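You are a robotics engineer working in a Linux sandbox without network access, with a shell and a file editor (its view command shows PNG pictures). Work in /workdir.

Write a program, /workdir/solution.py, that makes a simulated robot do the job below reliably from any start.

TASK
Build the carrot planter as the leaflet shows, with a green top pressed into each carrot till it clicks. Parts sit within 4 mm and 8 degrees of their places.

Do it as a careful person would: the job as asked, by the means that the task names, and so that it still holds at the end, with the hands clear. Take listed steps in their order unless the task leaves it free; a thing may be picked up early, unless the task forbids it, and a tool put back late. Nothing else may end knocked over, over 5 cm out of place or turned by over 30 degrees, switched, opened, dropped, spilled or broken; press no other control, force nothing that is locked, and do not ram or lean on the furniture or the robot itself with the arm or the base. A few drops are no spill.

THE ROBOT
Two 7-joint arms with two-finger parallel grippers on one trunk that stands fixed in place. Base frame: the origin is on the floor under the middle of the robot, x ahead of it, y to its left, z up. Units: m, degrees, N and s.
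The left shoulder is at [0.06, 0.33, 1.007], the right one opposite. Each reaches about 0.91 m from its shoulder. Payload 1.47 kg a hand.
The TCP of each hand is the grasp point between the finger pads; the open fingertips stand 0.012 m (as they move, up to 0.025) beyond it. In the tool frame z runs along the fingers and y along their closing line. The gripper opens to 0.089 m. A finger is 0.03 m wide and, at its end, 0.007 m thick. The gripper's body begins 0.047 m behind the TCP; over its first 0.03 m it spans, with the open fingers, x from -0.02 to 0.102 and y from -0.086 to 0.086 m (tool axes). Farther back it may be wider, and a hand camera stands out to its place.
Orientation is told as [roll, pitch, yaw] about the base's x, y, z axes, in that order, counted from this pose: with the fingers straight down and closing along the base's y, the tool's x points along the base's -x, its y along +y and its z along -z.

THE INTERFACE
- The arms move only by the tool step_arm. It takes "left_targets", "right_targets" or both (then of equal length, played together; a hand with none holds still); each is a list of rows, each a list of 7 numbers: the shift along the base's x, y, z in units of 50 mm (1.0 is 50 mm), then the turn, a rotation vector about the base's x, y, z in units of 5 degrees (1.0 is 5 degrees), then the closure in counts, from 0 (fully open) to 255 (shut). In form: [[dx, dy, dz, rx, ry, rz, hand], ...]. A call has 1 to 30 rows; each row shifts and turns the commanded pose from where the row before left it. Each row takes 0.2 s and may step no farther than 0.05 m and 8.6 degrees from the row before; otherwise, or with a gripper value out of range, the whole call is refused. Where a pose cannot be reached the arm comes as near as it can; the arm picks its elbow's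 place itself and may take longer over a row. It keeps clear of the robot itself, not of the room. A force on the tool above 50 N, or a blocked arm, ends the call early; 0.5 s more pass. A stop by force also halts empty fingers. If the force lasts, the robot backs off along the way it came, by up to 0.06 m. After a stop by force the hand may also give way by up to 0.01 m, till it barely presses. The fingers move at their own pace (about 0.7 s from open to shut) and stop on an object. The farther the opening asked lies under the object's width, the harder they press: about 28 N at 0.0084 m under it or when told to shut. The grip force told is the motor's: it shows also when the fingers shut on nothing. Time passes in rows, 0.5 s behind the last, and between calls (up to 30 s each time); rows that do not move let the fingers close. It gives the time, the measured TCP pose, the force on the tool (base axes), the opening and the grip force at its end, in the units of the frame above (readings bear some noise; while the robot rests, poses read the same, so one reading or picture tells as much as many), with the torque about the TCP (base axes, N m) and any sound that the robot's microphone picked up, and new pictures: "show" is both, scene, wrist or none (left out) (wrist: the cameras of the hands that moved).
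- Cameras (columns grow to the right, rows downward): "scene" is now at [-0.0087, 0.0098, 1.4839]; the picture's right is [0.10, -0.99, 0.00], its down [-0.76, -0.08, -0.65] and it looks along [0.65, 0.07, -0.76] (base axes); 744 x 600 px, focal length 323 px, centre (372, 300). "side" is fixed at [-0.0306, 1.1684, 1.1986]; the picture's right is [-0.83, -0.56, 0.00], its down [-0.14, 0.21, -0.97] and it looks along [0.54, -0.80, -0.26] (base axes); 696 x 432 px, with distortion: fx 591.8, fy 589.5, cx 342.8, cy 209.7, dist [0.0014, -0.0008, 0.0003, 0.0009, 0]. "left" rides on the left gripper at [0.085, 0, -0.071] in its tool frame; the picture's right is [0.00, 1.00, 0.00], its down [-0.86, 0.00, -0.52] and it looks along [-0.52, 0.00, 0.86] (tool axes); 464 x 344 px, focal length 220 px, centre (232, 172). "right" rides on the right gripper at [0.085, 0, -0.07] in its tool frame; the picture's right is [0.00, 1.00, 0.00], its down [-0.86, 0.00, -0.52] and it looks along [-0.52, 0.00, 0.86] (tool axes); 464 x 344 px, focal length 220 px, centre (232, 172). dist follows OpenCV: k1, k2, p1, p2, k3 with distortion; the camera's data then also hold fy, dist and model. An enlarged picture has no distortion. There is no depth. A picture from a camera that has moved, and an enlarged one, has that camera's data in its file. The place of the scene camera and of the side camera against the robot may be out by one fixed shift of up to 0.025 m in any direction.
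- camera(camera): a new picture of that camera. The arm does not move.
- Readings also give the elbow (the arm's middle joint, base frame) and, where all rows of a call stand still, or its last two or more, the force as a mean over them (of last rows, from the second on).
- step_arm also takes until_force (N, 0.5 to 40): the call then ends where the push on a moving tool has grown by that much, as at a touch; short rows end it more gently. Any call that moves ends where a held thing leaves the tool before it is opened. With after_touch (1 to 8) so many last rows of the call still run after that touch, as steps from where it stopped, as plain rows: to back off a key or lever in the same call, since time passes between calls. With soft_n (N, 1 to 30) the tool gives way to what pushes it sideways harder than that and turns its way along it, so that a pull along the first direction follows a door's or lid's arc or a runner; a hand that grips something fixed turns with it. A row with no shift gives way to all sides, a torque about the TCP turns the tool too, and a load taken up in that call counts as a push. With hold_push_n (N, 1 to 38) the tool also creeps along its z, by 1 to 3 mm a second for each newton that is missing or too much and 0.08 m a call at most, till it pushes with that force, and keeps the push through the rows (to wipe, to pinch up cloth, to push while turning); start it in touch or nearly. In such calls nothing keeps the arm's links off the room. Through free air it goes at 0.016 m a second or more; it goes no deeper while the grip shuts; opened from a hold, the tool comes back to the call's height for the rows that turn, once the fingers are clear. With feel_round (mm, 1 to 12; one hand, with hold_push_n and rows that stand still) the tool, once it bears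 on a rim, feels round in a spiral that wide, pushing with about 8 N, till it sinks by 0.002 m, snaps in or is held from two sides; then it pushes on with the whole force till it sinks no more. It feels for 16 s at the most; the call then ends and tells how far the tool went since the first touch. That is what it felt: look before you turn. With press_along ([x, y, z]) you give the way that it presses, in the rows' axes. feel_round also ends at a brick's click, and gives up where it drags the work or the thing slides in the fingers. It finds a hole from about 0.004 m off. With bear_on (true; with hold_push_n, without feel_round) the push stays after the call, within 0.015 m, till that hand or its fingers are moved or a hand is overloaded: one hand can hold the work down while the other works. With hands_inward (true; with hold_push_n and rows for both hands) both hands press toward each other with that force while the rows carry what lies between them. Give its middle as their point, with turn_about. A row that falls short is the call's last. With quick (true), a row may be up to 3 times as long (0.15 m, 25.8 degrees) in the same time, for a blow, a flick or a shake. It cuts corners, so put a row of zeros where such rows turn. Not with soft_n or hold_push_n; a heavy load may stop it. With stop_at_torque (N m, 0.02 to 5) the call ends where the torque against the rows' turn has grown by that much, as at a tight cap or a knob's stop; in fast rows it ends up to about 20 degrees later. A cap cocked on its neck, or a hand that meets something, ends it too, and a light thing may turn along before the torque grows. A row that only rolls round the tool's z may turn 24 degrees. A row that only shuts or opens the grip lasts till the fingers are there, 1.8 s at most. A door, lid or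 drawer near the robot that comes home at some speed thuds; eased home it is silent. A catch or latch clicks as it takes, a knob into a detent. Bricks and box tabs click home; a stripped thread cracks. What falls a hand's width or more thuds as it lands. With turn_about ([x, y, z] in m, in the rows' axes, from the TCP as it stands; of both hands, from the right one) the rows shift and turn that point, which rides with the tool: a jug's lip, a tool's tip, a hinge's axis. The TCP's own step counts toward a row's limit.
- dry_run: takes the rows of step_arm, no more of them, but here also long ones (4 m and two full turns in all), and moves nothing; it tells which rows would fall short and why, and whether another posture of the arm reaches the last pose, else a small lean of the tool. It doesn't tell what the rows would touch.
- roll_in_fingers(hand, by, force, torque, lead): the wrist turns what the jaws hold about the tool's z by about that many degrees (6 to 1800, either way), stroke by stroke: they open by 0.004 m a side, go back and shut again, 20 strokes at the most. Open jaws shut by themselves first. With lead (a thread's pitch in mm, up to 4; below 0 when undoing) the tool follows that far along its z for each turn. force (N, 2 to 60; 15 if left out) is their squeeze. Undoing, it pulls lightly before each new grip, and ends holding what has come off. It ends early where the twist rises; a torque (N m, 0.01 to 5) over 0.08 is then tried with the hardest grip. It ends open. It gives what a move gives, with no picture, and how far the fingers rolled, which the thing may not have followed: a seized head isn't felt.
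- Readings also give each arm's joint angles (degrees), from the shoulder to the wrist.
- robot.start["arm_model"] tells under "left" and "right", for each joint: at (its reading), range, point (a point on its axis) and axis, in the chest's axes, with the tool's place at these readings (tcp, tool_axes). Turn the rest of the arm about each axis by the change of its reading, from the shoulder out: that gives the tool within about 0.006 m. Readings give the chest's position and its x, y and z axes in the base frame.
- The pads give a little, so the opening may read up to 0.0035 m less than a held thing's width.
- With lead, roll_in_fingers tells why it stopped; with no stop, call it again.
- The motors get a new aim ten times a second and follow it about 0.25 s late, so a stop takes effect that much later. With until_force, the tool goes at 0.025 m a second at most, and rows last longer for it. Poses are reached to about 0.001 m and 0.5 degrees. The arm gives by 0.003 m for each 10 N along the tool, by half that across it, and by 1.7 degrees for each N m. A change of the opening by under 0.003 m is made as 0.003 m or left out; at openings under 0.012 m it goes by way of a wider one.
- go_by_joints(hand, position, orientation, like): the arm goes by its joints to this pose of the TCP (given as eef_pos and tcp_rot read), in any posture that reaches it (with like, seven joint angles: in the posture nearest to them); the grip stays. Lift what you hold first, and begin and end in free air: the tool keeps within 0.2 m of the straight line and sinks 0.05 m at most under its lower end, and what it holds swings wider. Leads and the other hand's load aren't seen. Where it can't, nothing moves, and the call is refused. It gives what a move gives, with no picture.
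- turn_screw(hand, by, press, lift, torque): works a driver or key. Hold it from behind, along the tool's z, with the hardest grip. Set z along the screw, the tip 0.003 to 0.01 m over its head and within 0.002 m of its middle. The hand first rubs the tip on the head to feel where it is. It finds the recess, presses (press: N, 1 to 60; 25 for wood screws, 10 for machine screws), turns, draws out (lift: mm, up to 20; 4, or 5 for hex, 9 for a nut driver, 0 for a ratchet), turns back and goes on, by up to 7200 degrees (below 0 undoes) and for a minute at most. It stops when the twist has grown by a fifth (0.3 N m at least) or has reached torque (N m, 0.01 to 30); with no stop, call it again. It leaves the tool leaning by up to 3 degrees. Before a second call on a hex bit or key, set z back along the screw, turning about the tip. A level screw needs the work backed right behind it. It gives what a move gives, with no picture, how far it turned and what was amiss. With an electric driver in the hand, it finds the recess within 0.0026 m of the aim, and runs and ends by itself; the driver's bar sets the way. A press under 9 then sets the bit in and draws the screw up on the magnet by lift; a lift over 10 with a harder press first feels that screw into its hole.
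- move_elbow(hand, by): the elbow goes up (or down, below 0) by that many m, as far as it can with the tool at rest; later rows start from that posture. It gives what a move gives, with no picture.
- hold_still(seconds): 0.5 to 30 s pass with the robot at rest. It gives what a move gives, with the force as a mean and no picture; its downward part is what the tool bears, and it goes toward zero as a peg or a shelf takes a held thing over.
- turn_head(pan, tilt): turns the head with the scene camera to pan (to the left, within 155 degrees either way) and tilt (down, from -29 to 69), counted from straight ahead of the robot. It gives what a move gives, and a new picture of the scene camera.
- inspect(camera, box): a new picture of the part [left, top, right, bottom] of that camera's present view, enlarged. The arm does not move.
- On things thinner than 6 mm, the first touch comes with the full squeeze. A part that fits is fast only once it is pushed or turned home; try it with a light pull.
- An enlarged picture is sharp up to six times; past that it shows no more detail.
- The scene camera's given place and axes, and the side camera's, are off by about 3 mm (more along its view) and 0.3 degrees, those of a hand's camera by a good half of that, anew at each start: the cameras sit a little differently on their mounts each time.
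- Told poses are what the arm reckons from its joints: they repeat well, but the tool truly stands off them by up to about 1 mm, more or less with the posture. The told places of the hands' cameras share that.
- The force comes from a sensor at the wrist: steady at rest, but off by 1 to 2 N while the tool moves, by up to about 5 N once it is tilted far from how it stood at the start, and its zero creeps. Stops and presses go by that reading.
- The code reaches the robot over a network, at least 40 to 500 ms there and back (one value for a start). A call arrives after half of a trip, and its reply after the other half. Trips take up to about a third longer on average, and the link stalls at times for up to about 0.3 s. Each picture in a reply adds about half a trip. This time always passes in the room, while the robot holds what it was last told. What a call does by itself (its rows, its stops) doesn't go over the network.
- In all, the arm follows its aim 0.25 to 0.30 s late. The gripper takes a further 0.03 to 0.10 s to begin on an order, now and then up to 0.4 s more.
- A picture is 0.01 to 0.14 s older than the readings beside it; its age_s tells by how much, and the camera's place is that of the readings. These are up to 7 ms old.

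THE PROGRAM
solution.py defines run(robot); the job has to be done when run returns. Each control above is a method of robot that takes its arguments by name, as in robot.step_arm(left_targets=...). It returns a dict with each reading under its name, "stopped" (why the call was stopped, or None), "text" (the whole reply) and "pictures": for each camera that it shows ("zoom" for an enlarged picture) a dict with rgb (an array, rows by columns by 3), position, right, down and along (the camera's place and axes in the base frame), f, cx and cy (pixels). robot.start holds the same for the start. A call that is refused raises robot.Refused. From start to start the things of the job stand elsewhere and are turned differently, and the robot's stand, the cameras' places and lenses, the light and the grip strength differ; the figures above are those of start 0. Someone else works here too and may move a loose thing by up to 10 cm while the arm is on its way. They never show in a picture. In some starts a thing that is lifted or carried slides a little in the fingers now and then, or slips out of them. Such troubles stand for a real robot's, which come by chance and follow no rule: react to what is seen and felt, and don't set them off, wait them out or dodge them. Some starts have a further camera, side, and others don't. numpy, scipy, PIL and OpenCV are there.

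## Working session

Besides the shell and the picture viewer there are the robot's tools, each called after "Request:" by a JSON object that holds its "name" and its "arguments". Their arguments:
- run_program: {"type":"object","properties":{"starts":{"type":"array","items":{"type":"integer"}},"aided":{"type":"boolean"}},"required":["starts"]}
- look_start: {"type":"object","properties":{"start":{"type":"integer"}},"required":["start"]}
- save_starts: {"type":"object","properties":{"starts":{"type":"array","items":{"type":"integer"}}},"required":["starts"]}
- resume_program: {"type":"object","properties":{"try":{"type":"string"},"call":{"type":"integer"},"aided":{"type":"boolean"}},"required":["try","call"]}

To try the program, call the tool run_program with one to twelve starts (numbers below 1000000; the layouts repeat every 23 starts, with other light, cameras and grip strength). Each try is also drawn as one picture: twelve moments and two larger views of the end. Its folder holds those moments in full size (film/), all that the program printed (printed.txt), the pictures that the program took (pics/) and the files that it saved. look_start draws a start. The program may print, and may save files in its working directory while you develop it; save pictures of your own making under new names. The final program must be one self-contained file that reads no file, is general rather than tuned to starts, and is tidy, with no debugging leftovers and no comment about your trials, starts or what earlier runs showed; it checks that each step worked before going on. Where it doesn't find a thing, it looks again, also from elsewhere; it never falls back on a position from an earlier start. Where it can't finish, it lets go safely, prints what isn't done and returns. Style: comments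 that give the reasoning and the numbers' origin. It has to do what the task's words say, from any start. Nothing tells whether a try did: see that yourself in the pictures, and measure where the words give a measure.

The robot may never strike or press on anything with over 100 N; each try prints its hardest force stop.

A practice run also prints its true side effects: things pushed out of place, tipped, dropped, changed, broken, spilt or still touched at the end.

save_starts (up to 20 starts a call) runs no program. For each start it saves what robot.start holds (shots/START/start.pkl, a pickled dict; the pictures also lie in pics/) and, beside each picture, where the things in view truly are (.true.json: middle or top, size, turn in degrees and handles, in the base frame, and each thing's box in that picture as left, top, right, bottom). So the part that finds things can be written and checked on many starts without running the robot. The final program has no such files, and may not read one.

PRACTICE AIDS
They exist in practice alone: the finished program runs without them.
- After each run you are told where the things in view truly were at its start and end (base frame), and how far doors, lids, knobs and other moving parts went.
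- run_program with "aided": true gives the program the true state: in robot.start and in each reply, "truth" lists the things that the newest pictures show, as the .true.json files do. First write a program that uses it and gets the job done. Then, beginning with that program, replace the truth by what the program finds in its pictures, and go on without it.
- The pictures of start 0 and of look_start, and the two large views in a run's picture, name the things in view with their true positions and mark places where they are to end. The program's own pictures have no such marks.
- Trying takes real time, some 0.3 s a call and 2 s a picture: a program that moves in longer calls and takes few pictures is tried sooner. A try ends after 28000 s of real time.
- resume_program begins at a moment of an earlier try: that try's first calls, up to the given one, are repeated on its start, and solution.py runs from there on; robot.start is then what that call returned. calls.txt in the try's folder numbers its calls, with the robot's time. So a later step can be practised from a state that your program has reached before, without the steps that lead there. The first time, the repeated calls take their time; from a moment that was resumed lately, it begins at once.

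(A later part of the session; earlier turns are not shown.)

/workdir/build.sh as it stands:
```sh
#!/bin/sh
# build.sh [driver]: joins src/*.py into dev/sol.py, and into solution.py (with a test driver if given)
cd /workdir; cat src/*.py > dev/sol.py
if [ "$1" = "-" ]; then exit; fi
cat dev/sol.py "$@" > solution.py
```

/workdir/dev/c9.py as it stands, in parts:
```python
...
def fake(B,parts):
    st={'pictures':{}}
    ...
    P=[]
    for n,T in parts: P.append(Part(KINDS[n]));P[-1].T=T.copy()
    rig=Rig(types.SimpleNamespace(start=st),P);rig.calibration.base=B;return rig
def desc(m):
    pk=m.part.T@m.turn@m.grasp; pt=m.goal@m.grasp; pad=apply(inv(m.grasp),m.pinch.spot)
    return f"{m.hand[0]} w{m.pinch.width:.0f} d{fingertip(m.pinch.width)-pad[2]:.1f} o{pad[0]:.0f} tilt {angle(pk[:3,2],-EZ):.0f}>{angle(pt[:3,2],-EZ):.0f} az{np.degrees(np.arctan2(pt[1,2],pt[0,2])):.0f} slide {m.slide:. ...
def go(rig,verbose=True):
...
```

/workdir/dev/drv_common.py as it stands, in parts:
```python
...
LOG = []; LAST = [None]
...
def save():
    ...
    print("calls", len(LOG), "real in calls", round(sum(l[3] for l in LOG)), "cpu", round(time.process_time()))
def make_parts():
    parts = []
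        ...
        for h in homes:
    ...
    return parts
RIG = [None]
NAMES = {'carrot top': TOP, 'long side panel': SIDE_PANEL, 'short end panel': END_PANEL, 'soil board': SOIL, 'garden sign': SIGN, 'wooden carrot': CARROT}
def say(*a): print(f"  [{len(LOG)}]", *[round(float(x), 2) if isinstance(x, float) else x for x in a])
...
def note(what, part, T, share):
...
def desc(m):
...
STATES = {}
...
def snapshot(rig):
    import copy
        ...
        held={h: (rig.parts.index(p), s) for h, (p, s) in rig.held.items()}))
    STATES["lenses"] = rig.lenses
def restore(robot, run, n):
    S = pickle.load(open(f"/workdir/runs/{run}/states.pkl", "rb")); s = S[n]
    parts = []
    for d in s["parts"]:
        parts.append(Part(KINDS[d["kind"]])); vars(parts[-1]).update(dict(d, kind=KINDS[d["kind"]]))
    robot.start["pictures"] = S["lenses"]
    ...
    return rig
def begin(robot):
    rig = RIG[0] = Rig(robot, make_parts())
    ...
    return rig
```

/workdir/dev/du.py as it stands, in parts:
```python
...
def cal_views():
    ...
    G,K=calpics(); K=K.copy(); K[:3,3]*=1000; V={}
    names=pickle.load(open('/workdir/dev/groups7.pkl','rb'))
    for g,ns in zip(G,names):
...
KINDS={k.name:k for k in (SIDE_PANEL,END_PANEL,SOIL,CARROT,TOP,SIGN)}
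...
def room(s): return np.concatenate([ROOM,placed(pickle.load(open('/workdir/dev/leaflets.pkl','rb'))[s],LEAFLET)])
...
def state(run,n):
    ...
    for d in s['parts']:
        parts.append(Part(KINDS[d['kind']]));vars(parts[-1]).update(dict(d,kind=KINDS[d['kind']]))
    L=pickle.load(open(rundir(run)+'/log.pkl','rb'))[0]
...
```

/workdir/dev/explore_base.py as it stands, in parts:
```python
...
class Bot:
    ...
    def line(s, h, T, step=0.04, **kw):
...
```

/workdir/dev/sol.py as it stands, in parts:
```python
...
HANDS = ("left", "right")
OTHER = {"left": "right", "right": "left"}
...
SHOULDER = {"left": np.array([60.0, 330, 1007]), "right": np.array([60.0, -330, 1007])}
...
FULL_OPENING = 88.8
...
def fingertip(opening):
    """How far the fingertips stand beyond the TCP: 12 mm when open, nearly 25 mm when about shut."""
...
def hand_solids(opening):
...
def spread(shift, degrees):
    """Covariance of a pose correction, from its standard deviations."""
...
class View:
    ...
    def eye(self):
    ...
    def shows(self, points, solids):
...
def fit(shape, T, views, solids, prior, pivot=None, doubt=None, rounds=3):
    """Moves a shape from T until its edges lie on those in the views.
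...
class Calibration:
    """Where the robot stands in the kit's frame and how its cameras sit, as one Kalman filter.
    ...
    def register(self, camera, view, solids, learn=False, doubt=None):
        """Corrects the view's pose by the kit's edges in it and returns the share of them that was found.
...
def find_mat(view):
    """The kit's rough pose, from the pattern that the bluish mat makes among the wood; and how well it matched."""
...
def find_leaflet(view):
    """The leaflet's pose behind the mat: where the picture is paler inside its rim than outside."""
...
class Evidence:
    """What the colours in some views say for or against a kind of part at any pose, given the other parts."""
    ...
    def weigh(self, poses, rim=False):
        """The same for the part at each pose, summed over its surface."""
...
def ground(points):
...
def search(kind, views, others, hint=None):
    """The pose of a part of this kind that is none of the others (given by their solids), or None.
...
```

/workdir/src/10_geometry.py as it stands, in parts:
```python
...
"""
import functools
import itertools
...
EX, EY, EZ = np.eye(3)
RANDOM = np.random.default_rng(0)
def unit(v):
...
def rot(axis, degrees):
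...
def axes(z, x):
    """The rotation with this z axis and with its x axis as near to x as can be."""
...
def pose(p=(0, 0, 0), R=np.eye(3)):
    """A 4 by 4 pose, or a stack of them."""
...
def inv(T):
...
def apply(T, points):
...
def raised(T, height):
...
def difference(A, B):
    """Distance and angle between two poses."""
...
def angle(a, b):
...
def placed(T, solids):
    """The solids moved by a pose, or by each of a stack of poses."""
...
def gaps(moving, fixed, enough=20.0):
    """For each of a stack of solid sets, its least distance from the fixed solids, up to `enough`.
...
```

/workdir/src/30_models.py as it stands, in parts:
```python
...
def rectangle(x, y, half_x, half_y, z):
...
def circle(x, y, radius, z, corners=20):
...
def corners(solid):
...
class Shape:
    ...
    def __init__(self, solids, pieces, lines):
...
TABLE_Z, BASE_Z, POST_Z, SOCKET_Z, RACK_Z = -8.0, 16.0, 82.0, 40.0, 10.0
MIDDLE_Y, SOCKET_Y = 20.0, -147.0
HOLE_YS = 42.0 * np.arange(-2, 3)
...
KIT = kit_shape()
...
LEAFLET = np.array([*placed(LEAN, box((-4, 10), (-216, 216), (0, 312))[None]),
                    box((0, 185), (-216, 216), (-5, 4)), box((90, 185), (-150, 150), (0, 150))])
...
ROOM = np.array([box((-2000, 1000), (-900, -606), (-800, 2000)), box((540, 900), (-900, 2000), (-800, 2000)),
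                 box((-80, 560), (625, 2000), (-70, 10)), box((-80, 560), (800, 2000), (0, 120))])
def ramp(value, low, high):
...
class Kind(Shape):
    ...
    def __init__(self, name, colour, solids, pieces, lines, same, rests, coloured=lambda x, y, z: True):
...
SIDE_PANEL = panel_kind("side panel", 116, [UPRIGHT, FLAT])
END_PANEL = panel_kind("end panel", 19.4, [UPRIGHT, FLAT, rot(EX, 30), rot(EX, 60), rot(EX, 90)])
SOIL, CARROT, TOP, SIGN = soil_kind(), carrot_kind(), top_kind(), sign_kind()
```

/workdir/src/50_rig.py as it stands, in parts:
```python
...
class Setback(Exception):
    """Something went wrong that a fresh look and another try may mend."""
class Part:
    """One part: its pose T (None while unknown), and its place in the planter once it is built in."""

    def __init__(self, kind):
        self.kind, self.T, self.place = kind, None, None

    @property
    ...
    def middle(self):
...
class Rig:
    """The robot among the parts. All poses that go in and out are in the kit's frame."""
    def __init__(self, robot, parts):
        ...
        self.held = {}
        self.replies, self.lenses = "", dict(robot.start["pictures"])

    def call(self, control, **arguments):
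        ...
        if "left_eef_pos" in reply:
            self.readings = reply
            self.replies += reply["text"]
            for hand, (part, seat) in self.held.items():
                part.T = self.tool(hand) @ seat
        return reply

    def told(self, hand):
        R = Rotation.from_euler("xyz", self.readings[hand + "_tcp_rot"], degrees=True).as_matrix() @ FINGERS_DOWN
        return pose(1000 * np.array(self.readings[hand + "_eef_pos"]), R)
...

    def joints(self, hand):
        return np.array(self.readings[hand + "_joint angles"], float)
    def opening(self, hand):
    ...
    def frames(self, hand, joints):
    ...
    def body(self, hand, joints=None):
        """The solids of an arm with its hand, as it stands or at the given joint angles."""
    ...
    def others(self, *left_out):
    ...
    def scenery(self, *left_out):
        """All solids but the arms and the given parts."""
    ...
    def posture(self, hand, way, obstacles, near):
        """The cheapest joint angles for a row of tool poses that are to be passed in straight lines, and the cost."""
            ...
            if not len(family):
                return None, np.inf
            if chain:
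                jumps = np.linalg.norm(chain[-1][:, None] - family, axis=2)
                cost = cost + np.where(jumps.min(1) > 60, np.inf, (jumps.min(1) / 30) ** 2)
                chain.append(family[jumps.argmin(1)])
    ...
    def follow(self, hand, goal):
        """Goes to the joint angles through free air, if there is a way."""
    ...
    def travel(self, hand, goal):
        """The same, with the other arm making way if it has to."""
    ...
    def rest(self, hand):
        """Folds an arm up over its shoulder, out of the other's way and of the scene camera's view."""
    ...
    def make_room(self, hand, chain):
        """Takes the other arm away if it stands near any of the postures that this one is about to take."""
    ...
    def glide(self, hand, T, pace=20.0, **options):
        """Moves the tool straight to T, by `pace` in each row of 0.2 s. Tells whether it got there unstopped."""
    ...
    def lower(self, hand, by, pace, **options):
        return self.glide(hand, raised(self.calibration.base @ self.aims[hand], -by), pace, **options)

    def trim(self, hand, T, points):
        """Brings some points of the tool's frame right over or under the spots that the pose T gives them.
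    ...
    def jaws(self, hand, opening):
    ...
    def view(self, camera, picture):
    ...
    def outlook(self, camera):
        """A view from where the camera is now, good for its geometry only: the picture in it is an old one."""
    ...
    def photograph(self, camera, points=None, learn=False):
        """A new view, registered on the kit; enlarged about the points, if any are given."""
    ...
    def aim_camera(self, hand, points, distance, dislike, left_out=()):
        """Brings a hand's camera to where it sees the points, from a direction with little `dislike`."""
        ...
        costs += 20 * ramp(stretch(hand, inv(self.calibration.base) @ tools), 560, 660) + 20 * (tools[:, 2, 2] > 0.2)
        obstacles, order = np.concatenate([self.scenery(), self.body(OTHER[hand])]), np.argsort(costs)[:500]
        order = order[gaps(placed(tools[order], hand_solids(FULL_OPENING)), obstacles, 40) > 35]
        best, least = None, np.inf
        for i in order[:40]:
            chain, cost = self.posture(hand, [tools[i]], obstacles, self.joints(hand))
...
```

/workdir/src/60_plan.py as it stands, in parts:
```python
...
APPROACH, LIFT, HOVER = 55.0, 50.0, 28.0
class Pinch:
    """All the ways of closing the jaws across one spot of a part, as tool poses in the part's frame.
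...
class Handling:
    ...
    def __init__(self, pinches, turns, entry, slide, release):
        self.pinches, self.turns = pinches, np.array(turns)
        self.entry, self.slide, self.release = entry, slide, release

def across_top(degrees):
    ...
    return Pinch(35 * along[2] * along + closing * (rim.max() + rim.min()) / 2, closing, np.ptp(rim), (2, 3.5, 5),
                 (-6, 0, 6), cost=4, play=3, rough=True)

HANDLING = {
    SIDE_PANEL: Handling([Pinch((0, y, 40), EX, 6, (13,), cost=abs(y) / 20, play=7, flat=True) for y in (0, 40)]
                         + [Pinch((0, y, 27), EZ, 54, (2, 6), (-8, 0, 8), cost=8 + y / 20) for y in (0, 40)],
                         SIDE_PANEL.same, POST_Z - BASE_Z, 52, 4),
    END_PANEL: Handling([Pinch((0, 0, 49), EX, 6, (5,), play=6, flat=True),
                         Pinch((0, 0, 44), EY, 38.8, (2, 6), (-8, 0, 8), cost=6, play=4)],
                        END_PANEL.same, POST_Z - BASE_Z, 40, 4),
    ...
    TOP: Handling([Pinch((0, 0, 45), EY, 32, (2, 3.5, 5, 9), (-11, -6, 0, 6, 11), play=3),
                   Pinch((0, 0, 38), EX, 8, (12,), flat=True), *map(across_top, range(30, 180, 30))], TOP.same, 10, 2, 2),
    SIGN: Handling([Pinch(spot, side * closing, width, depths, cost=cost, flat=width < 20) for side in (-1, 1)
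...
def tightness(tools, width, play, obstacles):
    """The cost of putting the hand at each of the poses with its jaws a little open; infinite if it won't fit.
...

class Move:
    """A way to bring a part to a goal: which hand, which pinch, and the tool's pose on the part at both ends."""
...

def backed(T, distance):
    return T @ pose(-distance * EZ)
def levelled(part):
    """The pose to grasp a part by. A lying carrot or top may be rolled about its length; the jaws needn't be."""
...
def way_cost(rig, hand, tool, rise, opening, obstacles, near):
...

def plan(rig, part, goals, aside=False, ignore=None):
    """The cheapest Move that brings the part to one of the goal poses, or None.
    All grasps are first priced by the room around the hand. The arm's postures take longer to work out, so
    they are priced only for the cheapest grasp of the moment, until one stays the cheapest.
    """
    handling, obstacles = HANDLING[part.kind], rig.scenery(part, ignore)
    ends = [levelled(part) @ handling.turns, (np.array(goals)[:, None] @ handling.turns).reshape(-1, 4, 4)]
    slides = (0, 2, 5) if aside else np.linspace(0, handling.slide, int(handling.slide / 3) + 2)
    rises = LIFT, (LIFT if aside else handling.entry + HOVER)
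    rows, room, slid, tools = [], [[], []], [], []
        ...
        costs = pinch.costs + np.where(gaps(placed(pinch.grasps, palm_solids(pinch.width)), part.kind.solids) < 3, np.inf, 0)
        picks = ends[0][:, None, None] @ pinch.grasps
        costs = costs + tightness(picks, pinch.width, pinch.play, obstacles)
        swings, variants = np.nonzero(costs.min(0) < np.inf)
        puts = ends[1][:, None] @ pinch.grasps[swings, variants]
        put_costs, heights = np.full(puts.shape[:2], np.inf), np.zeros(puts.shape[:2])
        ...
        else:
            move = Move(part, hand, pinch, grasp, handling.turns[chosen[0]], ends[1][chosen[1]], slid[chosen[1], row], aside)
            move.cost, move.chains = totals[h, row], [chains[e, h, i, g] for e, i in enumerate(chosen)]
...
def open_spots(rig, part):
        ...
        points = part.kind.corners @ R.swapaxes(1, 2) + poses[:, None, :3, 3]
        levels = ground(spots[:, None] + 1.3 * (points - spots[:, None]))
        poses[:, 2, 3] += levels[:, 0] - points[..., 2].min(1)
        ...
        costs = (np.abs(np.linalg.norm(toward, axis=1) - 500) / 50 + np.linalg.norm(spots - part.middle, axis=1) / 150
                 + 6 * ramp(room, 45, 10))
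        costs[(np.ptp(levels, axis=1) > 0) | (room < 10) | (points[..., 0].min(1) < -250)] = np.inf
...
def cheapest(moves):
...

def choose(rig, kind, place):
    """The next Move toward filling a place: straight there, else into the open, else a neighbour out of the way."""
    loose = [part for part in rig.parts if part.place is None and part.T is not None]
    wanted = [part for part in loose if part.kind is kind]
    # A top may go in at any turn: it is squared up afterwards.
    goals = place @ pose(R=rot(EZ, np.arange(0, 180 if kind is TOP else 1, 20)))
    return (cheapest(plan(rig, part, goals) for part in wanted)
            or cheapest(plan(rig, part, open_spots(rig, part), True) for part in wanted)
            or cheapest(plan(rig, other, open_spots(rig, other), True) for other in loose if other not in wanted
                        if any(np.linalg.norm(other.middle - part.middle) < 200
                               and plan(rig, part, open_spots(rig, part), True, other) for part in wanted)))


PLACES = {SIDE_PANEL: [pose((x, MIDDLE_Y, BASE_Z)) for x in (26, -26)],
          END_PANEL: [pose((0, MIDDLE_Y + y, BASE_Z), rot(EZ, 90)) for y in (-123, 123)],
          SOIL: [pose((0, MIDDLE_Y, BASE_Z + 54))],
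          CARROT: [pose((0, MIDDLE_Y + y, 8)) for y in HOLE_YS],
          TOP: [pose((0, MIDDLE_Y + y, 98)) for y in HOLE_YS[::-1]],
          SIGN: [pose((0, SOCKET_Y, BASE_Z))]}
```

```bash
cd /workdir; python - <<'E'
s=open('src/50_rig.py').read()
s=s.replace('''    def __init__(self, kind):
        self.kind, self.T, self.place = kind, None, None
''','''    def __init__(self, kind, T):
        self.kind, self.T, self.place = kind, T, None
        self.tries, self.clicked = 0, False
''')
s=s.replace('''        self.replies, self.lenses = "", dict(robot.start["pictures"])''','''        self.lenses = dict(robot.start["pictures"])''')
s=s.replace('''            self.replies += reply["text"]
            for hand, (part, seat) in self.held.items():
                part.T = self.tool(hand) @ seat
''','''            for hand, (part, seat) in self.held.items():
                part.T = self.tool(hand) @ seat
                if self.opening(hand) < 2 or "left the tool" in (reply["stopped"] or ""):
                    self.held, self.aims, part.T = {}, {side: self.told(side) for side in HANDS}, None
                    raise Setback(f"the {part.kind.name} has left the fingers")
''')
a=s.index("        best, least = None, np.inf\n        for i in order[:40]")
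s=s[:a]+'''        options = []
        for i in order[:30]:
            chain, cost = self.posture(hand, [tools[i]], obstacles, self.joints(hand))
            # Arms that have to cross seldom find a way.
            crossing = (self.tool(OTHER[hand]) - tools[i])[1] @ (0, 0, -150, 1) * np.sign(SHOULDER[hand][1])
            options += [(cost + costs[i] + 6 * ramp(crossing, 100, -50), chain[0])] if cost < np.inf else []
        for _ in range(3):
            if not options:
                break
            joints = min(options, key=lambda option: option[0])[1]
            if self.follow(hand, joints):
                return True
            options = [option for option in options if np.linalg.norm(option[1] - joints) > 50]
        return False


'''
s=s.replace('''        obstacles, order = np.concatenate([self.scenery(), self.body(OTHER[hand])]), np.argsort(costs)[:500]
''','''        # Arms that have to cross seldom find a way.
        apart = (tools - self.tool(OTHER[hand]))[:, 1] @ (0, 0, -150, 1) * np.sign(SHOULDER[hand][1])
        costs += 6 * ramp(apart, 100, -50)
        obstacles, order = np.concatenate([self.scenery(), self.body(OTHER[hand])]), np.argsort(costs)[:500]
''')
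s=s.replace('''            # Arms that have to cross seldom find a way.
            crossing = (self.tool(OTHER[hand]) - tools[i])[1] @ (0, 0, -150, 1) * np.sign(SHOULDER[hand][1])
            options += [(cost + costs[i] + 6 * ramp(crossing, 100, -50), chain[0])] if cost < np.inf else []
''','''            if cost < np.inf:
                options.append((cost + costs[i], chain[0]))
''')
open('src/50_rig.py','w').write(s)

s=open('src/60_plan.py').read()
s=s.replace('''                 (-6, 0, 6), cost=4, play=3, rough=True)''','''                 (-11, -6, 0, 6, 11), cost=4 + 1.5 * (30 < degrees < 150), play=2.5, rough=True)''')
s=s.replace('''Pinch((0, 0, 44), EY, 38.8, (2, 6), (-8, 0, 8), cost=6, play=4)],''','''Pinch((0, 0, 44), EY, 38.8, (2, 6), (-8, 0, 8), cost=6, play=4),
                         Pinch((0, 0, 27), EZ, 54, (2, 6), (-8, 0, 8), cost=6, play=4, rough=True),
                         Pinch((0, 10, 27), EX, 6, (8,), cost=2, flat=True, rough=True)],''')
s=s.replace('''                   Pinch((0, 0, 38), EX, 8, (12,), flat=True), *map(across_top, range(30, 180, 30))], TOP.same, 10, 2, 2),''','''                   Pinch((0, 0, 38), EX, 8, (12,), flat=True), *map(across_top, range(30, 180, 30)),
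                   Pinch((0, 0, 11.5), EY, 14, (2, 3.5, 5), (-11, 11), cost=6, play=3, rough=True)], TOP.same, 10, 2, 2),''')
a=s.index("class Move:");b=s.index("def backed")
s=s[:a]+'''@dataclasses.dataclass
class Move:
    """A way to bring a part to a goal, or `aside` to a free spot.

    The tool goes to `part.T @ turn @ grasp` and later to `slide` above `goal @ grasp`. `chains` are the
    arm's postures at these two ends, as way_cost gives them.
    """
    part: Part
    hand: str
    pinch: Pinch
    turn: np.ndarray
    grasp: np.ndarray
    goal: np.ndarray
    slide: float
    aside: bool
    chains: list
    cost: float


'''+s[b:]
s=s.replace("def plan(rig, part, goals, aside=False, ignore=None):","def plan(rig, part, goals, aside=False, ignored=()):").replace("rig.scenery(part, ignore)","rig.scenery(part, *ignored)")
s=s.replace('''    they are priced only for the cheapest grasp of the moment, until one stays the cheapest.
''','''    they are priced only for the cheapest grasp of the moment, until one stays the cheapest. The more often
    a part has been tried, the more chance has a say, so that a grasp that failed isn't repeated for ever.
''')
s=s.replace('''        picks = ends[0][:, None, None] @ pinch.grasps
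        costs = costs + tightness(picks, pinch.width, pinch.play, obstacles)
''','''        picks = ends[0][:, None, None] @ pinch.grasps
        chance = min(part.tries, 3) * (RANDOM.uniform(1, 3) + RANDOM.uniform(0, 2, (36, 1)))
        costs = costs + chance + tightness(picks, pinch.width, pinch.play, obstacles)
''')
a=s.index("            move = Move(part");b=s.index("    return None\n\n\ndef open_spots")
s=s[:a]+'''            return Move(part, hand, pinch, handling.turns[chosen[0]], grasp, ends[1][chosen[1]], slid[chosen[1], row],
                        aside, [chains[e, h, i, g] for e, i in enumerate(chosen)], totals[h, row])
'''+s[b:]
s=s.replace('''    slides = (0, 2, 5) if aside else np.linspace(0, handling.slide, int(handling.slide / 3) + 2)
''','''    slides = (0, 2, 5, 9) if aside else handling.slides
''')
s=s.replace("        self.entry, self.slide, self.release = entry, slide, release","        self.entry, self.slides, self.release = entry, np.linspace(0, slide, int(slide / 3) + 2), release")
s=s.replace("                 + 6 * ramp(room, 45, 10))","                 + 6 * ramp(room, 45, 10) + RANDOM.uniform(0, 0.3, len(spots)))")
s=s.replace("        levels = ground(spots[:, None] + 1.3 * (points - spots[:, None]))","        levels = ground(points + 20 * unit(points - spots[:, None]))")
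a=s.index("def choose(")
s=s[:a]+'''def choose(rig, kind, place):
    """The next Move toward filling a place: straight there, else into the open, else a neighbour out of the way."""
    loose = [part for part in rig.parts if part.place is None and part.T is not None]
    wanted = [part for part in loose if part.kind is kind]

    def set_aside(part, *ignored):
        spots = open_spots(rig, part)
        return spots and plan(rig, part, spots, True, ignored)

    def near(other, distance):
        return [part for part in wanted if other.kind is not kind and gaps(other.solids, part.solids, 200) < distance]

    # A top may go in askew: the jaws that press it home turn it into line.
    goals = place @ pose(R=rot(EZ, np.arange(-45, 46, 15) if kind is TOP else [0]))
    return (cheapest(plan(rig, part, goals) for part in wanted)
            or cheapest(set_aside(part) for part in wanted)
            or cheapest(set_aside(other) for other in loose if any(set_aside(part, other) for part in near(other, 150)))
            or cheapest(set_aside(other) for other in loose if near(other, 40)))


def adapt(rig, move):
    """Works out the end of a Move anew for the way in which the part really sits in the hand."""
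    handling, obstacles = HANDLING[move.part.kind], rig.scenery(move.part)
    goals, slides = move.goal @ handling.turns, handling.slides
    tools = pose(slides[:, None] * EZ) @ goals[:, None] @ inv(rig.held[move.hand][1])
    costs = tightness(tools, move.pinch.width, handling.release, obstacles) + 0.3 * slides
    for i in sorted(range(len(goals)), key=lambda i: difference(goals[i], move.goal)[1]):
        j = costs[i].argmin()
        if costs[i, j] < np.inf:
            chain, cost = way_cost(rig, move.hand, tools[i, j], handling.entry + HOVER - slides[j],
                                   move.pinch.width + 2 * handling.release, obstacles, rig.joints(move.hand))
            if cost < np.inf:
                move.goal, move.slide, move.chains[1] = goals[i], slides[j], chain
                move.grasp = inv(rig.held[move.hand][1])
                return
    raise Setback(f"the {move.part.kind.name} sits too awry in the fingers")


'''
open('src/60_plan.py','w').write(s)
s=open('src/10_geometry.py').read()
s=s.replace("import functools","import dataclasses\nimport functools")
open('src/10_geometry.py','w').write(s)
s=open('src/30_models.py').read().rstrip('\n')
s+='''

# Where the parts belong, in the leaflet's order. A carrot's tip ends 8 mm down a hole of the base.
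PLACES = {SIDE_PANEL: [pose((x, MIDDLE_Y, BASE_Z)) for x in (26, -26)],
          END_PANEL: [pose((0, MIDDLE_Y + y, BASE_Z), rot(EZ, 90)) for y in (-123, 123)],
          SOIL: [pose((0, MIDDLE_Y, BASE_Z + 54))],
          CARROT: [pose((0, MIDDLE_Y + y, 8)) for y in HOLE_YS],
          TOP: [pose((0, MIDDLE_Y + y, 98)) for y in HOLE_YS],
          SIGN: [pose((0, SOCKET_Y, BASE_Z))]}
# The slots of the racks. They are looked at first, and count only if the pictures show the part there.
SLOTS = {SIDE_PANEL: [(-92, 0, 0), (-138, 0, 0)], END_PANEL: [(-130, 250, 0), (-130, 330, 0)],
         SOIL: [(-202.3, 0, 12)], SIGN: [(45, -290, 0)]}


'''
open('src/30_models.py','w').write(s)
E
cat > src/55_find.py <<'E'
# ----------------------------------------------------------------------------------------------------------
# Finding the kit and the parts
# ----------------------------------------------------------------------------------------------------------

# Spots on the table for each hand to look at, and from where: every corner is seen from two sides.
VANTAGES = {"left": [((-60, 110, 30), (-0.4, 0.1, 1)), ((90, 320, 20), (-0.1, -0.3, 1)),
                     ((40, 400, 20), (-0.1, 0.6, 1)), ((-130, 340, 20), (-0.3, 0.3, 1))],
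            "right": [((-20, -70, 30), (-0.2, -0.2, 1)), ((50, -270, 30), (-0.1, 0.55, 1)),
                      ((50, -320, 30), (-0.1, -0.45, 1)), ((-120, -320, 20), (-0.3, 0, 1))]}


def find_kit(rig):
    """Fixes the kit's frame from the scene camera, turning the head until it shows the mat; then the leaflet."""
    for pan, tilt in ((0, 50), (-20, 50), (20, 50), (0, 35), (-10, 60), (10, 42)):
        rig.calibration = Calibration()
        picture = rig.lenses["scene"] = rig.call("turn_head", pan=pan, tilt=tilt)["pictures"]["scene"]
        rig.calibration.base = inv(find_mat(rig.view("scene", picture))[0]) @ rig.calibration.base
        if rig.calibration.register("scene", rig.view("scene", picture), rig.scenery(), True, spread(7, 0.6)) > 0.65:
            break
    else:
        return False
    for hand in HANDS:
        rig.photograph(hand, learn=True)
    # Until it is found, the leaflet is taken to stand anywhere along the mat's far edge.
    rig.room = np.concatenate([ROOM] + [placed(pose((90, y, TABLE_Z)), LEAFLET) for y in (-150, 150)])
    for hand in HANDS:
        rig.rest(hand)
    leaflet = find_leaflet(rig.photograph("scene", rectangle(170, 0, 80, 370, 100)))
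    rig.room = np.concatenate([ROOM, placed(leaflet, LEAFLET)])
    return True


def survey(rig, scatter):
    """Views of the whole table from many sides, which also teach the calibration. `scatter` varies them."""
    views = []
    for hand in HANDS:
        rig.rest(OTHER[hand])
        rig.jaws(hand, FULL_OPENING)
        for spot, side in VANTAGES[hand]:
            spot, side = (spot, side) + scatter * RANDOM.normal(size=(2, 3)) * [(40, 70, 0), (0.25, 0.3, 0)]
            if rig.aim_camera(hand, spot[None], 270, lambda outward: angle(outward, side) / 5):
                views.append(rig.photograph(hand, learn=True))
    rig.rest(HANDS[-1])
    return views + [rig.photograph("scene", rectangle(-50, y, 200, 130, 30), True) for y in (380, 0, -380)]


def look_at(rig, cameras, points):
    """Enlarged views of the points from those of the cameras that have some of them in sight."""
    return [rig.photograph(camera, points) for camera in cameras
            if rig.outlook(camera).shows(points, KIT.solids).mean() > 0.15]


def filled_place(part):
    """The place in which a part sits within the task's 4 mm and 8 degrees, or None.

    A carrot's or top's turn about its length doesn't matter here, and a top stands 2 mm high until it clicks.
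    """
    for place in [] if part.T is None else PLACES[part.kind]:
        tilt = min(difference(part.T, place @ turn)[1] for turn in part.kind.same)
        if part.kind in (CARROT, TOP):
            tilt = angle(part.T[:3, 2], EZ)
        if tilt < 8 and np.linalg.norm(part.middle - apply(place, part.kind.middle)) < 4 + 2 * (part.kind is TOP):
            return place
    return None


def take_stock(rig, scatter):
    """Finds all parts that aren't known to be built in. Those with a last known pose are looked for there first."""
    views = survey(rig, scatter)
    for part in sorted((part for part in rig.parts if part.place is None), key=lambda part: part.T is None):
        part.T = search(part.kind, views, rig.others(part), part.T)
        part.place = filled_place(part)


def recognise(rig, part, cameras, prior):
    """Checks with a close look that a part is about where it is thought to be, and refines its pose."""
    views = look_at(rig, cameras, apply(part.T, part.kind.points))
    T, _, share = fit(part.kind, part.T, views, rig.scenery(part), prior)
    total, most = Evidence(part.kind, views, rig.others(part)).weigh(T)
    note(f"seen {total:.0f}/{most:.0f}", part, T, share)
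    if share < 0.5 or total < 0:
        return False
    part.T = T
    return True


E
cat > src/70_job.py <<'E'
# ----------------------------------------------------------------------------------------------------------
# Taking a part and putting it in
# ----------------------------------------------------------------------------------------------------------

# The wrist's force reading errs by up to 2 N in motion, so this is the lightest touch that can be told.
TOUCH = 2.5
# Holes and grooves catch a part from about 1 mm off. Where the pictures miss twice, spots around are tried.
AROUND = np.vstack([np.zeros((2, 3)), circle(0, 0, 1.2, 0, 6)[[0, 3, 1, 4, 2, 5]], circle(0, 0, 2.2, 0, 6)[:, [1, 0, 2]]])


def settle(rig, hand, T):
    if not rig.glide(hand, T, 5, until_force=8):
        raise Setback(f"the {hand} hand met something")


def take(rig, move):
    """Grasps and lifts the part. Returns False, with nothing touched, if a closer look calls for another grasp."""
    part, hand, pinch = move.part, move.hand, move.pinch
    rig.make_room(hand, np.vstack(move.chains))
    rig.jaws(hand, pinch.width + 2 * pinch.play)
    rig.travel(hand, move.chains[0][0])
    if not recognise(rig, part, (hand, "scene"), spread((2, 2, 0.5), (1, 1, 4))):
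        raise Setback(f"the {part.kind.name} is not where it was")
    lying = levelled(part) @ move.turn
    # The grasp may shift a little on the pads if the hand has more room so.
    shifts = np.array(list(itertools.product((0, -1.5, 1.5), (0, -0.8, 0.8), (0, -1))))
    tools = lying @ move.grasp @ pose(shifts)
    costs = tightness(tools, pinch.width, pinch.play, rig.scenery(part)) + 0.7 * np.abs(shifts).sum(1)
    if costs.min() == np.inf:
        return False
    tool = tools[costs.argmin()]
    settle(rig, hand, backed(tool, 30))
    settle(rig, hand, backed(tool, 22))
    rig.glide(hand, tool, 1.6, until_force=TOUCH)
    say("short by", (inv(tool) @ rig.tool(hand))[:3, 3].round(1), rig.force(hand).round(1))
    if difference(rig.tool(hand), tool)[0] > 2.5:
        raise Setback(f"the fingers met something on their way to the {part.kind.name}")
    rig.jaws(hand, 0)
    # The pads give by up to 3.5 mm. In a rough pinch the part turns until it lies firm.
    if not (4 if pinch.rough else pinch.width - 4.5) < rig.opening(hand) < pinch.width + 4 + 8 * pinch.rough:
        raise Setback(f"the jaws shut to {rig.opening(hand):.0f} mm on the {part.kind.name}")
    rig.held[hand] = part, inv(tool) @ lying
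    say("gripped", rig.opening(hand), pinch.width, rig.force(hand).round(1))
    if not rig.glide(hand, raised(tool, LIFT), 5, until_force=20):
        raise Setback(f"the {part.kind.name} is stuck")
    if gaps(part.solids, KIT.solids) < 3:
        rig.lower(hand, -30, 5, until_force=20)
    return True


def measure(rig, move, slack):
    """Finds how the part sits in the hand, if it has shifted by about `slack`; else by searching more widely.

    It may slide along the pads and turn about their closing line. Flat faces can't rock between them.
    """
    part, hand = move.part, move.hand
    views = look_at(rig, (hand, OTHER[hand], "scene"), apply(part.T, part.kind.points))
    R, pivot, results = np.kron(np.eye(2), rig.tool(hand)[:3, :3]), apply(part.T, move.pinch.spot), []
    for size in (slack, 3 * slack, 7):
        rock = 0.15 if move.pinch.flat else size
        prior = R @ spread((size, 0.5, size), (rock, 2.5 * size, rock)) @ R.T
        results.append(fit(part.kind, part.T, views, rig.scenery(part), prior, pivot))
        if results[-1][2] > 0.65:
            break
    T, _, share = max(results, key=lambda result: result[2])
    note(f"in hand {len(views)}v {len(results)}", part, T, share)
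    if share < 0.4:
        raise Setback(f"the {part.kind.name} can't be made out in the hand")
    part.T, rig.held[hand] = T, (part, inv(rig.tool(hand)) @ T)
    if part.kind is TOP:
        # A carrot stands loosely, so its hole is measured in the same views.
        T, _, share = fit(CARROT, raised(move.place, -90), views, rig.scenery(), spread((1, 1, 0.5), 0.6))
        say("   crown", apply(T, 100 * EZ).round(1), share)
        if share > 0.5:
            move.goal = pose(apply(T, 100 * EZ) - 10 * EZ, move.goal[:3, :3])


def enter(rig, move, offset):
    """Lowers the part into its place by feel. Returns False if it meets something on the way."""
    part, hand, entry = move.part, move.hand, HANDLING[move.part.kind].entry
    goal, seat = pose(offset) @ move.goal, rig.held[hand][1]
    heights = part.kind.corners @ goal[2, :3]
    foot = part.kind.corners[heights < heights.min() + 0.5]

    def height():
        return (part.T - goal)[2] @ np.append(foot.mean(0), 1)

    rig.trim(hand, raised(goal, entry + 2) @ inv(seat), apply(seat, foot))
    unloaded = rig.force(hand)[2]
    free = rig.lower(hand, height() - entry + 4.5, 0.6, until_force=TOUCH)
    say("ENTER", free, offset[:2].round(1), height() - entry, rig.force(hand)[2] - unloaded)
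    if not free or rig.force(hand)[2] > unloaded + 1.2:
        return False
    # If the hand goes all the way down, it aims a little deeper, in order to feel the bottom.
    for force in (4, 8):
        if height() < move.slide + 6 or rig.glide(hand, raised(goal, move.slide + 4) @ inv(seat), 3, until_force=force):
            rig.glide(hand, raised(goal, move.slide or -3) @ inv(seat), 0.8, until_force=force)
        say("down", height(), move.slide, rig.force(hand).round(1))
        if height() < move.slide + 3.5:
            return True
    return False


def let_go(rig, hand, release):
    """Opens each finger by `release` and draws the hand back."""
    rig.held.clear()
    rig.jaws(hand, rig.opening(hand) + 1 + 2 * release)
    settle(rig, hand, backed(rig.calibration.base @ rig.aims[hand], APPROACH))


def put(rig, move):
    """Carries the part to its place and lowers it in, while the free hand watches from the side."""
    part, hand, handling = move.part, move.hand, HANDLING[move.part.kind]
    rig.travel(hand, move.chains[1][2])
    # The hand's own camera tells least about what lies square to the closing line.
    closing, mouth = rig.tool(hand)[:3, 1], move.place[:3, 3] + handling.entry * EZ
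    say("observer", rig.aim_camera(OTHER[hand], mouth + np.outer((3, HOVER), EZ), 260,
                   lambda outward: 6 * (1 - np.abs(outward @ closing)), (part,)))
    measure(rig, move, 2.5)
    snapshot(rig)
    for offset in AROUND:
        for _ in range(3):
            if np.max(difference(inv(rig.held[hand][1]), move.grasp)) > 2.5:
                adapt(rig, move)
                say("adapted", move.slide)
            above = raised(pose(offset) @ move.goal, handling.entry + 3)
            if difference(above, part.T)[1] > 20:
                rig.lower(hand, -10, 5)
                rig.travel(hand, move.chains[1][2])
            rig.glide(hand, above @ inv(rig.held[hand][1]), 4, until_force=4)
            measure(rig, move, 0.8)
            if np.max(difference(above, part.T)) < 2.5:
                break
        if enter(rig, move, offset):
            break
        rig.lower(hand, part.middle[2] - apply(above, part.kind.middle)[2], 5)
    else:
        raise Setback(f"the {part.kind.name} doesn't go in")
    let_go(rig, hand, handling.release)
    part.T = move.goal
    if recognise(rig, part, (hand, OTHER[hand], "scene"), spread(2, 2)):
        part.place = filled_place(part)
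    if part.place is None:
        raise Setback(f"the {part.kind.name} isn't seen in its place")


def set_down(rig, hand, tool, release):
    """Lowers the hand toward a pose until the part touches, and lets go."""
    if rig.glide(hand, raised(tool, 12), 5, until_force=4):
        rig.glide(hand, tool, 1.6, until_force=TOUCH)
    let_go(rig, hand, release)


def lay(rig, move):
    """Puts the part down on a free spot and looks how it has come to lie."""
    part, hand = move.part, move.hand
    rig.travel(hand, move.chains[1][2])
    set_down(rig, hand, raised(move.goal @ move.grasp, move.slide), 4)
    part.T = search(part.kind, look_at(rig, (hand, "scene"), apply(move.goal, part.kind.points)), rig.others(part), move.goal)
    if part.T is None:
        raise Setback(f"the {part.kind.name} isn't seen where it was laid")
    note("laid", part, part.T, 1)


def press(rig, top):
    """Takes a top by its faces, which turns it into line, and pushes on its collar with the fingertips."""
    # The jaws must close across the planter, so the hand can only lean along it.
    R = rot(EX, np.arange(-40, 41, 10))[:, None] @ np.array([axes(-EZ, side * EY) for side in (-1, 1)])
    tools, obstacles = backed(top.place @ pose(17 * EZ, R.reshape(-1, 3, 3)), fingertip(8)), rig.scenery(top)
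    costs, options = tightness(tools, 8, 17, obstacles) + tightness(tools, 8, 0, obstacles), []
    for hand, i in itertools.product(HANDS, np.flatnonzero(costs < np.inf)):
        chain, cost = way_cost(rig, hand, tools[i], 10, 42, obstacles, rig.joints(hand))
        options.append((costs[i] + cost + top.tries * RANDOM.random(), hand, tools[i], chain))
    cost, hand, tool, chain = min(options, key=lambda option: option[0], default=(np.inf,) * 4)
    if cost == np.inf:
        raise Setback("no hand can press the top")
    say("press", hand, cost, angle(tool[:3, 2], -EZ))
    rig.make_room(hand, chain)
    rig.jaws(hand, 42)
    rig.travel(hand, chain[0])
    settle(rig, hand, tool)
    rig.jaws(hand, 0)
    if not 4 < rig.opening(hand) < 11:
        top.place = None
        raise Setback(f"the jaws shut to {rig.opening(hand):.0f} mm on the top")
    # The arm gives by 3 mm for each 10 N, so the push grows in steps up to the 35 N that a push fit may need.
    unloaded = rig.force(hand)[2]
    for _ in range(12):
        rig.lower(hand, 2, 1)
        say("push", rig.opening(hand), (rig.tool(hand) - tool)[:3, 3].round(1), rig.force(hand).round(1))
        top.clicked = "click" in rig.readings["text"]
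        if top.clicked or rig.force(hand)[2] > unloaded + 38:
            break
    rig.glide(hand, raised(tool, -3), 3)
    let_go(rig, hand, 4)
    if not (recognise(rig, top, (hand, OTHER[hand], "scene"), spread(1.5, (2, 2, 30))) and filled_place(top) is top.place):
        top.place, top.clicked = None, False
    if not top.clicked:
        raise Setback("the top hasn't clicked home")


# ----------------------------------------------------------------------------------------------------------
# The job
# ----------------------------------------------------------------------------------------------------------

def withdraw(rig, hand):
    """Brings a hand out into free air: upward if it holds a part, else opened and the way that has most room."""
    if hand in rig.held:
        for _ in range(5):
            if gaps(rig.held[hand][0].solids, rig.scenery(rig.held[hand][0])) < 12:
                rig.lower(hand, -20, 5, until_force=20)
        return
    if rig.closure[hand] == 255:
        rig.jaws(hand, rig.opening(hand) + 7)
    tool, solids = rig.tool(hand), hand_solids(rig.opening(hand))
    if gaps(placed(tool, solids), rig.scenery()) < 15:
        ways = np.array([np.linspace(tool, end, 6) for end in (backed(tool, APPROACH), raised(tool, APPROACH))])
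        rig.glide(hand, ways[gaps(placed(ways, solids), rig.scenery(), 1).sum(1).argmax(), -1], 5, until_force=15)


def free_hands(rig, move):
    """After a setback: a part that is still held goes back to where it was taken from."""
    for hand in HANDS:
        withdraw(rig, hand)
    if rig.held:
        rig.travel(move.hand, move.chains[0][2])
        set_down(rig, move.hand, rig.frames(move.hand, move.chains[0][1])[4], move.pinch.play)


def open_places(rig):
    """The places still to be filled, in the leaflet's order; of one kind, the farthest from the shoulders first."""
    shoulders = apply(rig.calibration.base, list(SHOULDER.values()))
    return [(kind, place) for kind, places in PLACES.items()
            for place in sorted(places, key=lambda place: -np.linalg.norm(shoulders - place[:3, 3], axis=1).min())
            if not any(part.place is place for part in rig.parts)]


def loose_tops(rig):
    return [part for part in rig.parts if part.kind is TOP and part.place is not None and not part.clicked]


def build(rig, unsure=True):
    """Does one step after the other. After any setback it frees the hands and looks at everything afresh."""
    move, setbacks = None, 0
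    for _ in range(90):
        try:
            if unsure:
                free_hands(rig, move)
                if setbacks > 16:
                    return
                take_stock(rig, min(setbacks / 3, 1))
                unsure = False
            snapshot(rig)
            for top in loose_tops(rig):
                top.tries += 1
                press(rig, top)
                snapshot(rig)
            if not open_places(rig):
                return
            kind, place = open_places(rig)[0]
            move = choose(rig, kind, place)
            if not move:
                raise Setback(f"no {kind.name} is seen that can be taken")
            move.place = place
            print(len(LOG), "ASIDE" * move.aside, desc(move), rig.readings["t"])
            move.part.tries += 1
            if take(rig, move):
                (lay if move.aside else put)(rig, move)
                move.part.tries -= 1
        except Setback as setback:
            print(f"Setback: {setback}")
            unsure, setbacks = True, setbacks + 1


def run(robot):
    rig = Rig(robot, [Part(kind, pose(SLOTS[kind][i]) if kind in SLOTS else None)
                      for kind, places in PLACES.items() for i in range(len(places))])
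    try:
        if find_kit(rig):
            build(rig)
            for hand in HANDS:
                rig.rest(hand)
    except Setback as setback:
        print(f"Setback: {setback}")
    undone = [f"a {kind.name} to put in" for kind, _ in open_places(rig)] + ["a top to press home"] * len(loose_tops(rig))
    print("Not done: " + ", ".join(undone) if undone else "The planter is built.")
E
cat > dev/d2.py <<'E'
_run = run
_init = Rig.__init__
def init(self, *a): _init(self, *a); RIG[0] = self
Rig.__init__ = init
def run(robot):
    try:
        if RESUME: build(restore(robot, *RESUME), UNSURE)
        else: _run(robot)
    except Exception: print(traceback.format_exc()[-900:])
    finally:
        save()
        print(" " * 1990)
UNSURE = False
LIMIT = 470
RESUME = ("017_start2", 386)
E
python - <<'E'
s=open('/workdir/dev/drv_common.py').read()
s=s.replace('Part(KINDS[d["kind"]])','Part(KINDS[d["kind"]], None)')
a=s.index("def make_parts");b=s.index("RIG = [None]");s=s[:a]+s[b:]
s=s[:s.index("def begin")]
s=s.replace('''    STATES["lenses"] = rig.lenses
''','''    STATES["lenses"] = rig.lenses
    if len(LOG) > LIMIT and not rig.held: raise RuntimeError("limit")
''')
open('/workdir/dev/drv_common.py','w').write(s)
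for f in ('du.py','c9.py'):
    s=open('/workdir/dev/'+f).read().replace("Part(KINDS[d['kind']])","Part(KINDS[d['kind']],None)").replace("Part(KINDS[n])","Part(KINDS[n],None)").replace(" {m.detail.round(1)} n{m.steps}","")
    open('/workdir/dev/'+f,'w').write(s)
E
./build.sh dev/drv_common.py dev/d2.py; python -c "import solution"
```

```text
(no output)
```

Request:
{"name": "resume_program", "arguments": {"try": "017_start2", "call": 386, "aided": true}}

```text
start 2: the program ran to its end; ended at 783 s after 96 calls; force stops 0; side effects: none; picture: runs/018_start2/film.png
truly, at the start (base frame, m): long side panel middle [0.624, 0.126, 0.775], turned -87.0 degrees; short end panel middle [0.572, 0.374, 0.775], turned -87.0 degrees; long side panel middle [0.578, 0.124, 0.775], turned -87.0 degrees; short end panel middle [0.568, 0.454, 0.775], turned -87.0 degrees; soil board middle [0.514, 0.12, 0.764], turned -87.0 degrees; wooden carrot middle [0.464, 0.29, 0.76], turned 48.0 degrees; wooden carrot middle [0.469, 0.416, 0.76], turned -85.0 degrees; wooden carrot middle [0.483, 0.476, 0.76], turned -122.0 degrees; wooden carrot middle [0.61, 0.376, 0.76], turned 165.0 degrees; wooden carrot middle [0.603, 0.65, 0.752], turned 80.0 degrees; garden sign middle [0.776, -0.156, 0.811], turned -87.0 degrees; carrot top middle [0.828, -0.144, 0.75], turned -119.0 degrees; carrot top middle [0.589, -0.203, 0.754], turned -14.0 degrees; carrot top middle [0.857, -0.215, 0.746], turned 123.0 degrees; carrot top middle [0.725, -0.217, 0.754], turned 166.0 degrees; carrot top middle [0.581, -0.136, 0.754], turned -20.0 degrees
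truly, at the end (base frame, m): short end panel middle [0.722, 0.028, 0.791], turned 3.0 degrees; long side panel middle [0.689, 0.149, 0.791], turned -87.0 degrees; short end panel middle [0.709, 0.274, 0.791], turned 4.0 degrees; soil board middle [0.715, 0.151, 0.822], turned 93.0 degrees; wooden carrot middle [0.713, 0.193, 0.806], turned 35.0 degrees; wooden carrot middle [0.715, 0.15, 0.806], turned 26.0 degrees; wooden carrot middle [0.718, 0.109, 0.806], turned 47.0 degrees; wooden carrot middle [0.71, 0.236, 0.806], turned 60.0 degrees; wooden carrot middle [0.719, 0.067, 0.806], turned -71.0 degrees; garden sign middle [0.776, -0.156, 0.811], turned -87.0 degrees; carrot top middle [0.828, -0.144, 0.75], turned -120.0 degrees; carrot top middle [0.589, -0.203, 0.754], turned -14.0 degrees; carrot top middle [0.857, -0.215, 0.746], turned 123.0 degrees; carrot top middle [0.725, -0.217, 0.754], turned 166.0 degrees; carrot top middle [0.71, 0.235, 0.876], turned 93.0 degrees
d home
Traceback (most recent call last):
  File "solution.py", line 1905, in run
    if RESUME: build(restore(robot, *RESUME), UNSURE)
               ~~~~~^^^^^^^^^^^^^^^^^^^^^^^^^^^^^^^^^
  File "solution.py", line 1792, in build
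    snapshot(rig)
    ~~~~~~~~^^^^^
  File "solution.py", line 1885, in snapshot
    if len(LOG) > LIMIT and not rig.held: raise RuntimeError("limit")
                                          ^^^^^^^^^^^^^^^^^^^^^^^^^^^
RuntimeError: limit

calls 482 real in calls 169 cpu 14
```

```bash
cd /workdir && grep -v '^ *$' runs/018_start2/printed.txt | cut -c1-170 | head -40
```

```text
  [386] press left 2.23 0.0
  [394] push 8.0 [ 0.2 -0.4  0.2] [-0.8 -0.1  3.2]
  [395] push 8.0 [ 0.1 -0.5 -0. ] [-1.7  0.6  6. ]
  [396] push 8.0 [ 0.2 -0.6 -0.1] [-2.9  1.   8.7]
  [397] push 8.0 [ 0.4 -0.6 -0.3] [-3.5  1.3 10.1]
  [398] push 8.0 [ 0.5 -0.8 -0.4] [-4.6  1.5 12.9]
  [399] push 8.0 [ 0.5 -0.8 -0.6] [-5.1  1.8 15.4]
   TEXT 400 ['heard: snap']
  [400] push 8.0 [ 0.5 -0.6 -1.5] [-5.4  2.2 17. ]
  [401] push 8.0 [ 0.7 -0.6 -1.5] [-6.7  2.  19.5]
  [402] push 8.0 [ 0.6 -0.5 -1.5] [-5.7  1.8 21.9]
  [403] push 8.0 [ 0.7 -0.7 -1.9] [-6.7  2.4 23.9]
  [404] push 8.0 [ 0.4 -1.1 -3.4] [-6.9  2.2 24.6]
  [405] push 8.0 [ 0.6 -1.2 -3.6] [-8.4  2.7 27.3]
  [411] seen 65/100 top [  1.  103.8  98.6] tilt 0.3 share 0.93 moved [ 1.   0.3 -1.3] [-0.2 -0.1 -0.4] err [-0.44 -0.01 -0.06] 0
Setback: the top hasn't clicked home
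  [437] press left 2.42 0.0
  [442] push 8.0 [ 0.3 -0.7 -0.3] [-0.7  0.2  3.2]
  [443] push 8.0 [ 0.3 -0.8 -0.3] [-0.6  0.3  5.5]
  [444] push 8.0 [ 0.8 -0.6 -0.2] [-1.5  0.6  8. ]
  [445] push 8.0 [ 1.1 -0.7 -0.3] [-1.7  1.  10.1]
  [446] push 8.0 [ 1.6 -0.6 -0.2] [-2.2  0.7 12.4]
  [447] push 8.0 [ 1.4 -0.8 -0.2] [-2.1  0.9 13.6]
  [448] push 8.0 [ 1.6 -0.7 -0.3] [-2.7  1.3 17. ]
  [449] push 8.0 [ 1.9 -0.8 -0.3] [-3.1  1.5 18.3]
  [450] push 8.0 [ 2.7 -0.8 -0.5] [-3.8  1.7 20.8]
  [451] push 8.0 [ 3.  -0.8 -0.7] [-4.8  1.2 22.8]
  [452] push 7.6 [ 2.7 -1.4 -1.8] [-4.6  0.8 23.9]
  [453] push 8.0 [ 2.3 -1.9 -3.2] [-4.9  0.5 25.1]
  [458] seen 26/61 top [  0.4 104.4  98.8] tilt 0.2 share 0.96 moved [-1.4  0.4  0.2] [0.2 1.2 0.9] err [0.03 0.29 0.05] 0
Setback: the top hasn't clicked home
Traceback (most recent call last):
  File "solution.py", line 1905, in run
    if RESUME: build(restore(robot, *RESUME), UNSURE)
               ~~~~~^^^^^^^^^^^^^^^^^^^^^^^^^^^^^^^^^
  File "solution.py", line 1792, in build
    snapshot(rig)
    ~~~~~~~~^^^^^
  File "solution.py", line 1885, in snapshot
    if len(LOG) > LIMIT and not rig.held: raise RuntimeError("limit")
```

```bash
cd /workdir
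python - <<'E'
s=open('src/70_job.py').read()
a=s.index("    # The arm gives by 3 mm");b=s.index("# ------",a)
s=s[:a]+'''    # The arm is springy, so the push grows by a few newtons a step, to beyond the 35 N that a push fit may need.
    # It also bends sideways under the load, which is evened out by giving way to the sideways force.
    unloaded, push = rig.force(hand), np.zeros(3)
    for _ in range(25):
        if rig.snapped or push[2] > 39:
            top.clicked = True
            break
        rig.glide(hand, pose([*(0.3 * push[:2]), -2.5]) @ rig.aim(hand), 1.3)
        push = rig.force(hand) - unloaded
        say("push", rig.opening(hand), (rig.tool(hand) - tool)[:3, 3].round(1), push.round(1))
    rig.glide(hand, pose(np.append(tool[:2, 3], rig.tool(hand)[2, 3]), tool[:3, :3]), 3)
    let_go(rig, hand, 4)
    if not (recognise(rig, top, (hand, OTHER[hand], "scene"), spread(1.5, 2), top.place) and filled_place(top) is top.place):
        top.place, top.clicked = None, False
    if not top.clicked:
        raise Setback("the top hasn't clicked home")


'''+s[b:]
s=s.replace("pose(17 * EZ, R","pose(15.5 * EZ, R").replace("rig.calibration.base @ rig.aims[hand]","rig.aim(hand)")
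s=s.replace("    rig.held[hand] = part, inv(tool) @ lying\n","    rig.held[hand], rig.snapped = (part, inv(tool) @ lying), False\n")
s=s.replace('''spread((2, 2, 0.5), (1, 1, 4))):''','''spread((2, 2, 0.5), (1, 1, 4)), part.T):''')
s=s.replace('''"scene"), spread(2, 2)):''','''"scene"), spread(2, 2), move.goal):''')
open('src/70_job.py','w').write(s)
s=open('src/55_find.py').read()
s=s.replace("def recognise(rig, part, cameras, prior):","def recognise(rig, part, cameras, prior, expected):").replace("is about where it is thought to be","is about where it is expected")
s=s.replace("apply(part.T, part.kind.points))\n    T, _, share = fit(part.kind, part.T,","apply(expected, part.kind.points))\n    T, _, share = fit(part.kind, expected,")
s=s.replace("if part.kind in (CARROT, TOP):","if part.kind is CARROT or part.kind is TOP and not part.clicked:")
s=s.replace("A carrot's or top's turn about its length doesn't matter here, and a top stands 2 mm high until it clicks.","A carrot's turn about its length doesn't matter. Nor does a top's until it is pressed its last 2 mm home.")
open('src/55_find.py','w').write(s)
s=open('src/50_rig.py').read()
s=s.replace('''        self.lenses = dict(robot.start["pictures"])''','''        self.snapped, self.lenses = False, dict(robot.start["pictures"])''')
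s=s.replace('''            self.readings = reply
''','''            self.readings = reply
            self.snapped |= any(sound in reply["text"].partition("heard:")[2] for sound in ("snap", "click"))
''')
s=s.replace('''    def joints(self''','''    def aim(self, hand):
        return self.calibration.base @ self.aims[hand]

    def joints(self''').replace("raised(self.calibration.base @ self.aims[hand], -by)","raised(self.aim(hand), -by)")
open('src/50_rig.py','w').write(s)
E
sed -i 's/^LIMIT.*/LIMIT = 900/' dev/d2.py; ./build.sh dev/drv_common.py dev/d2.py; python -c "import solution"
```

```text
(no output)
```

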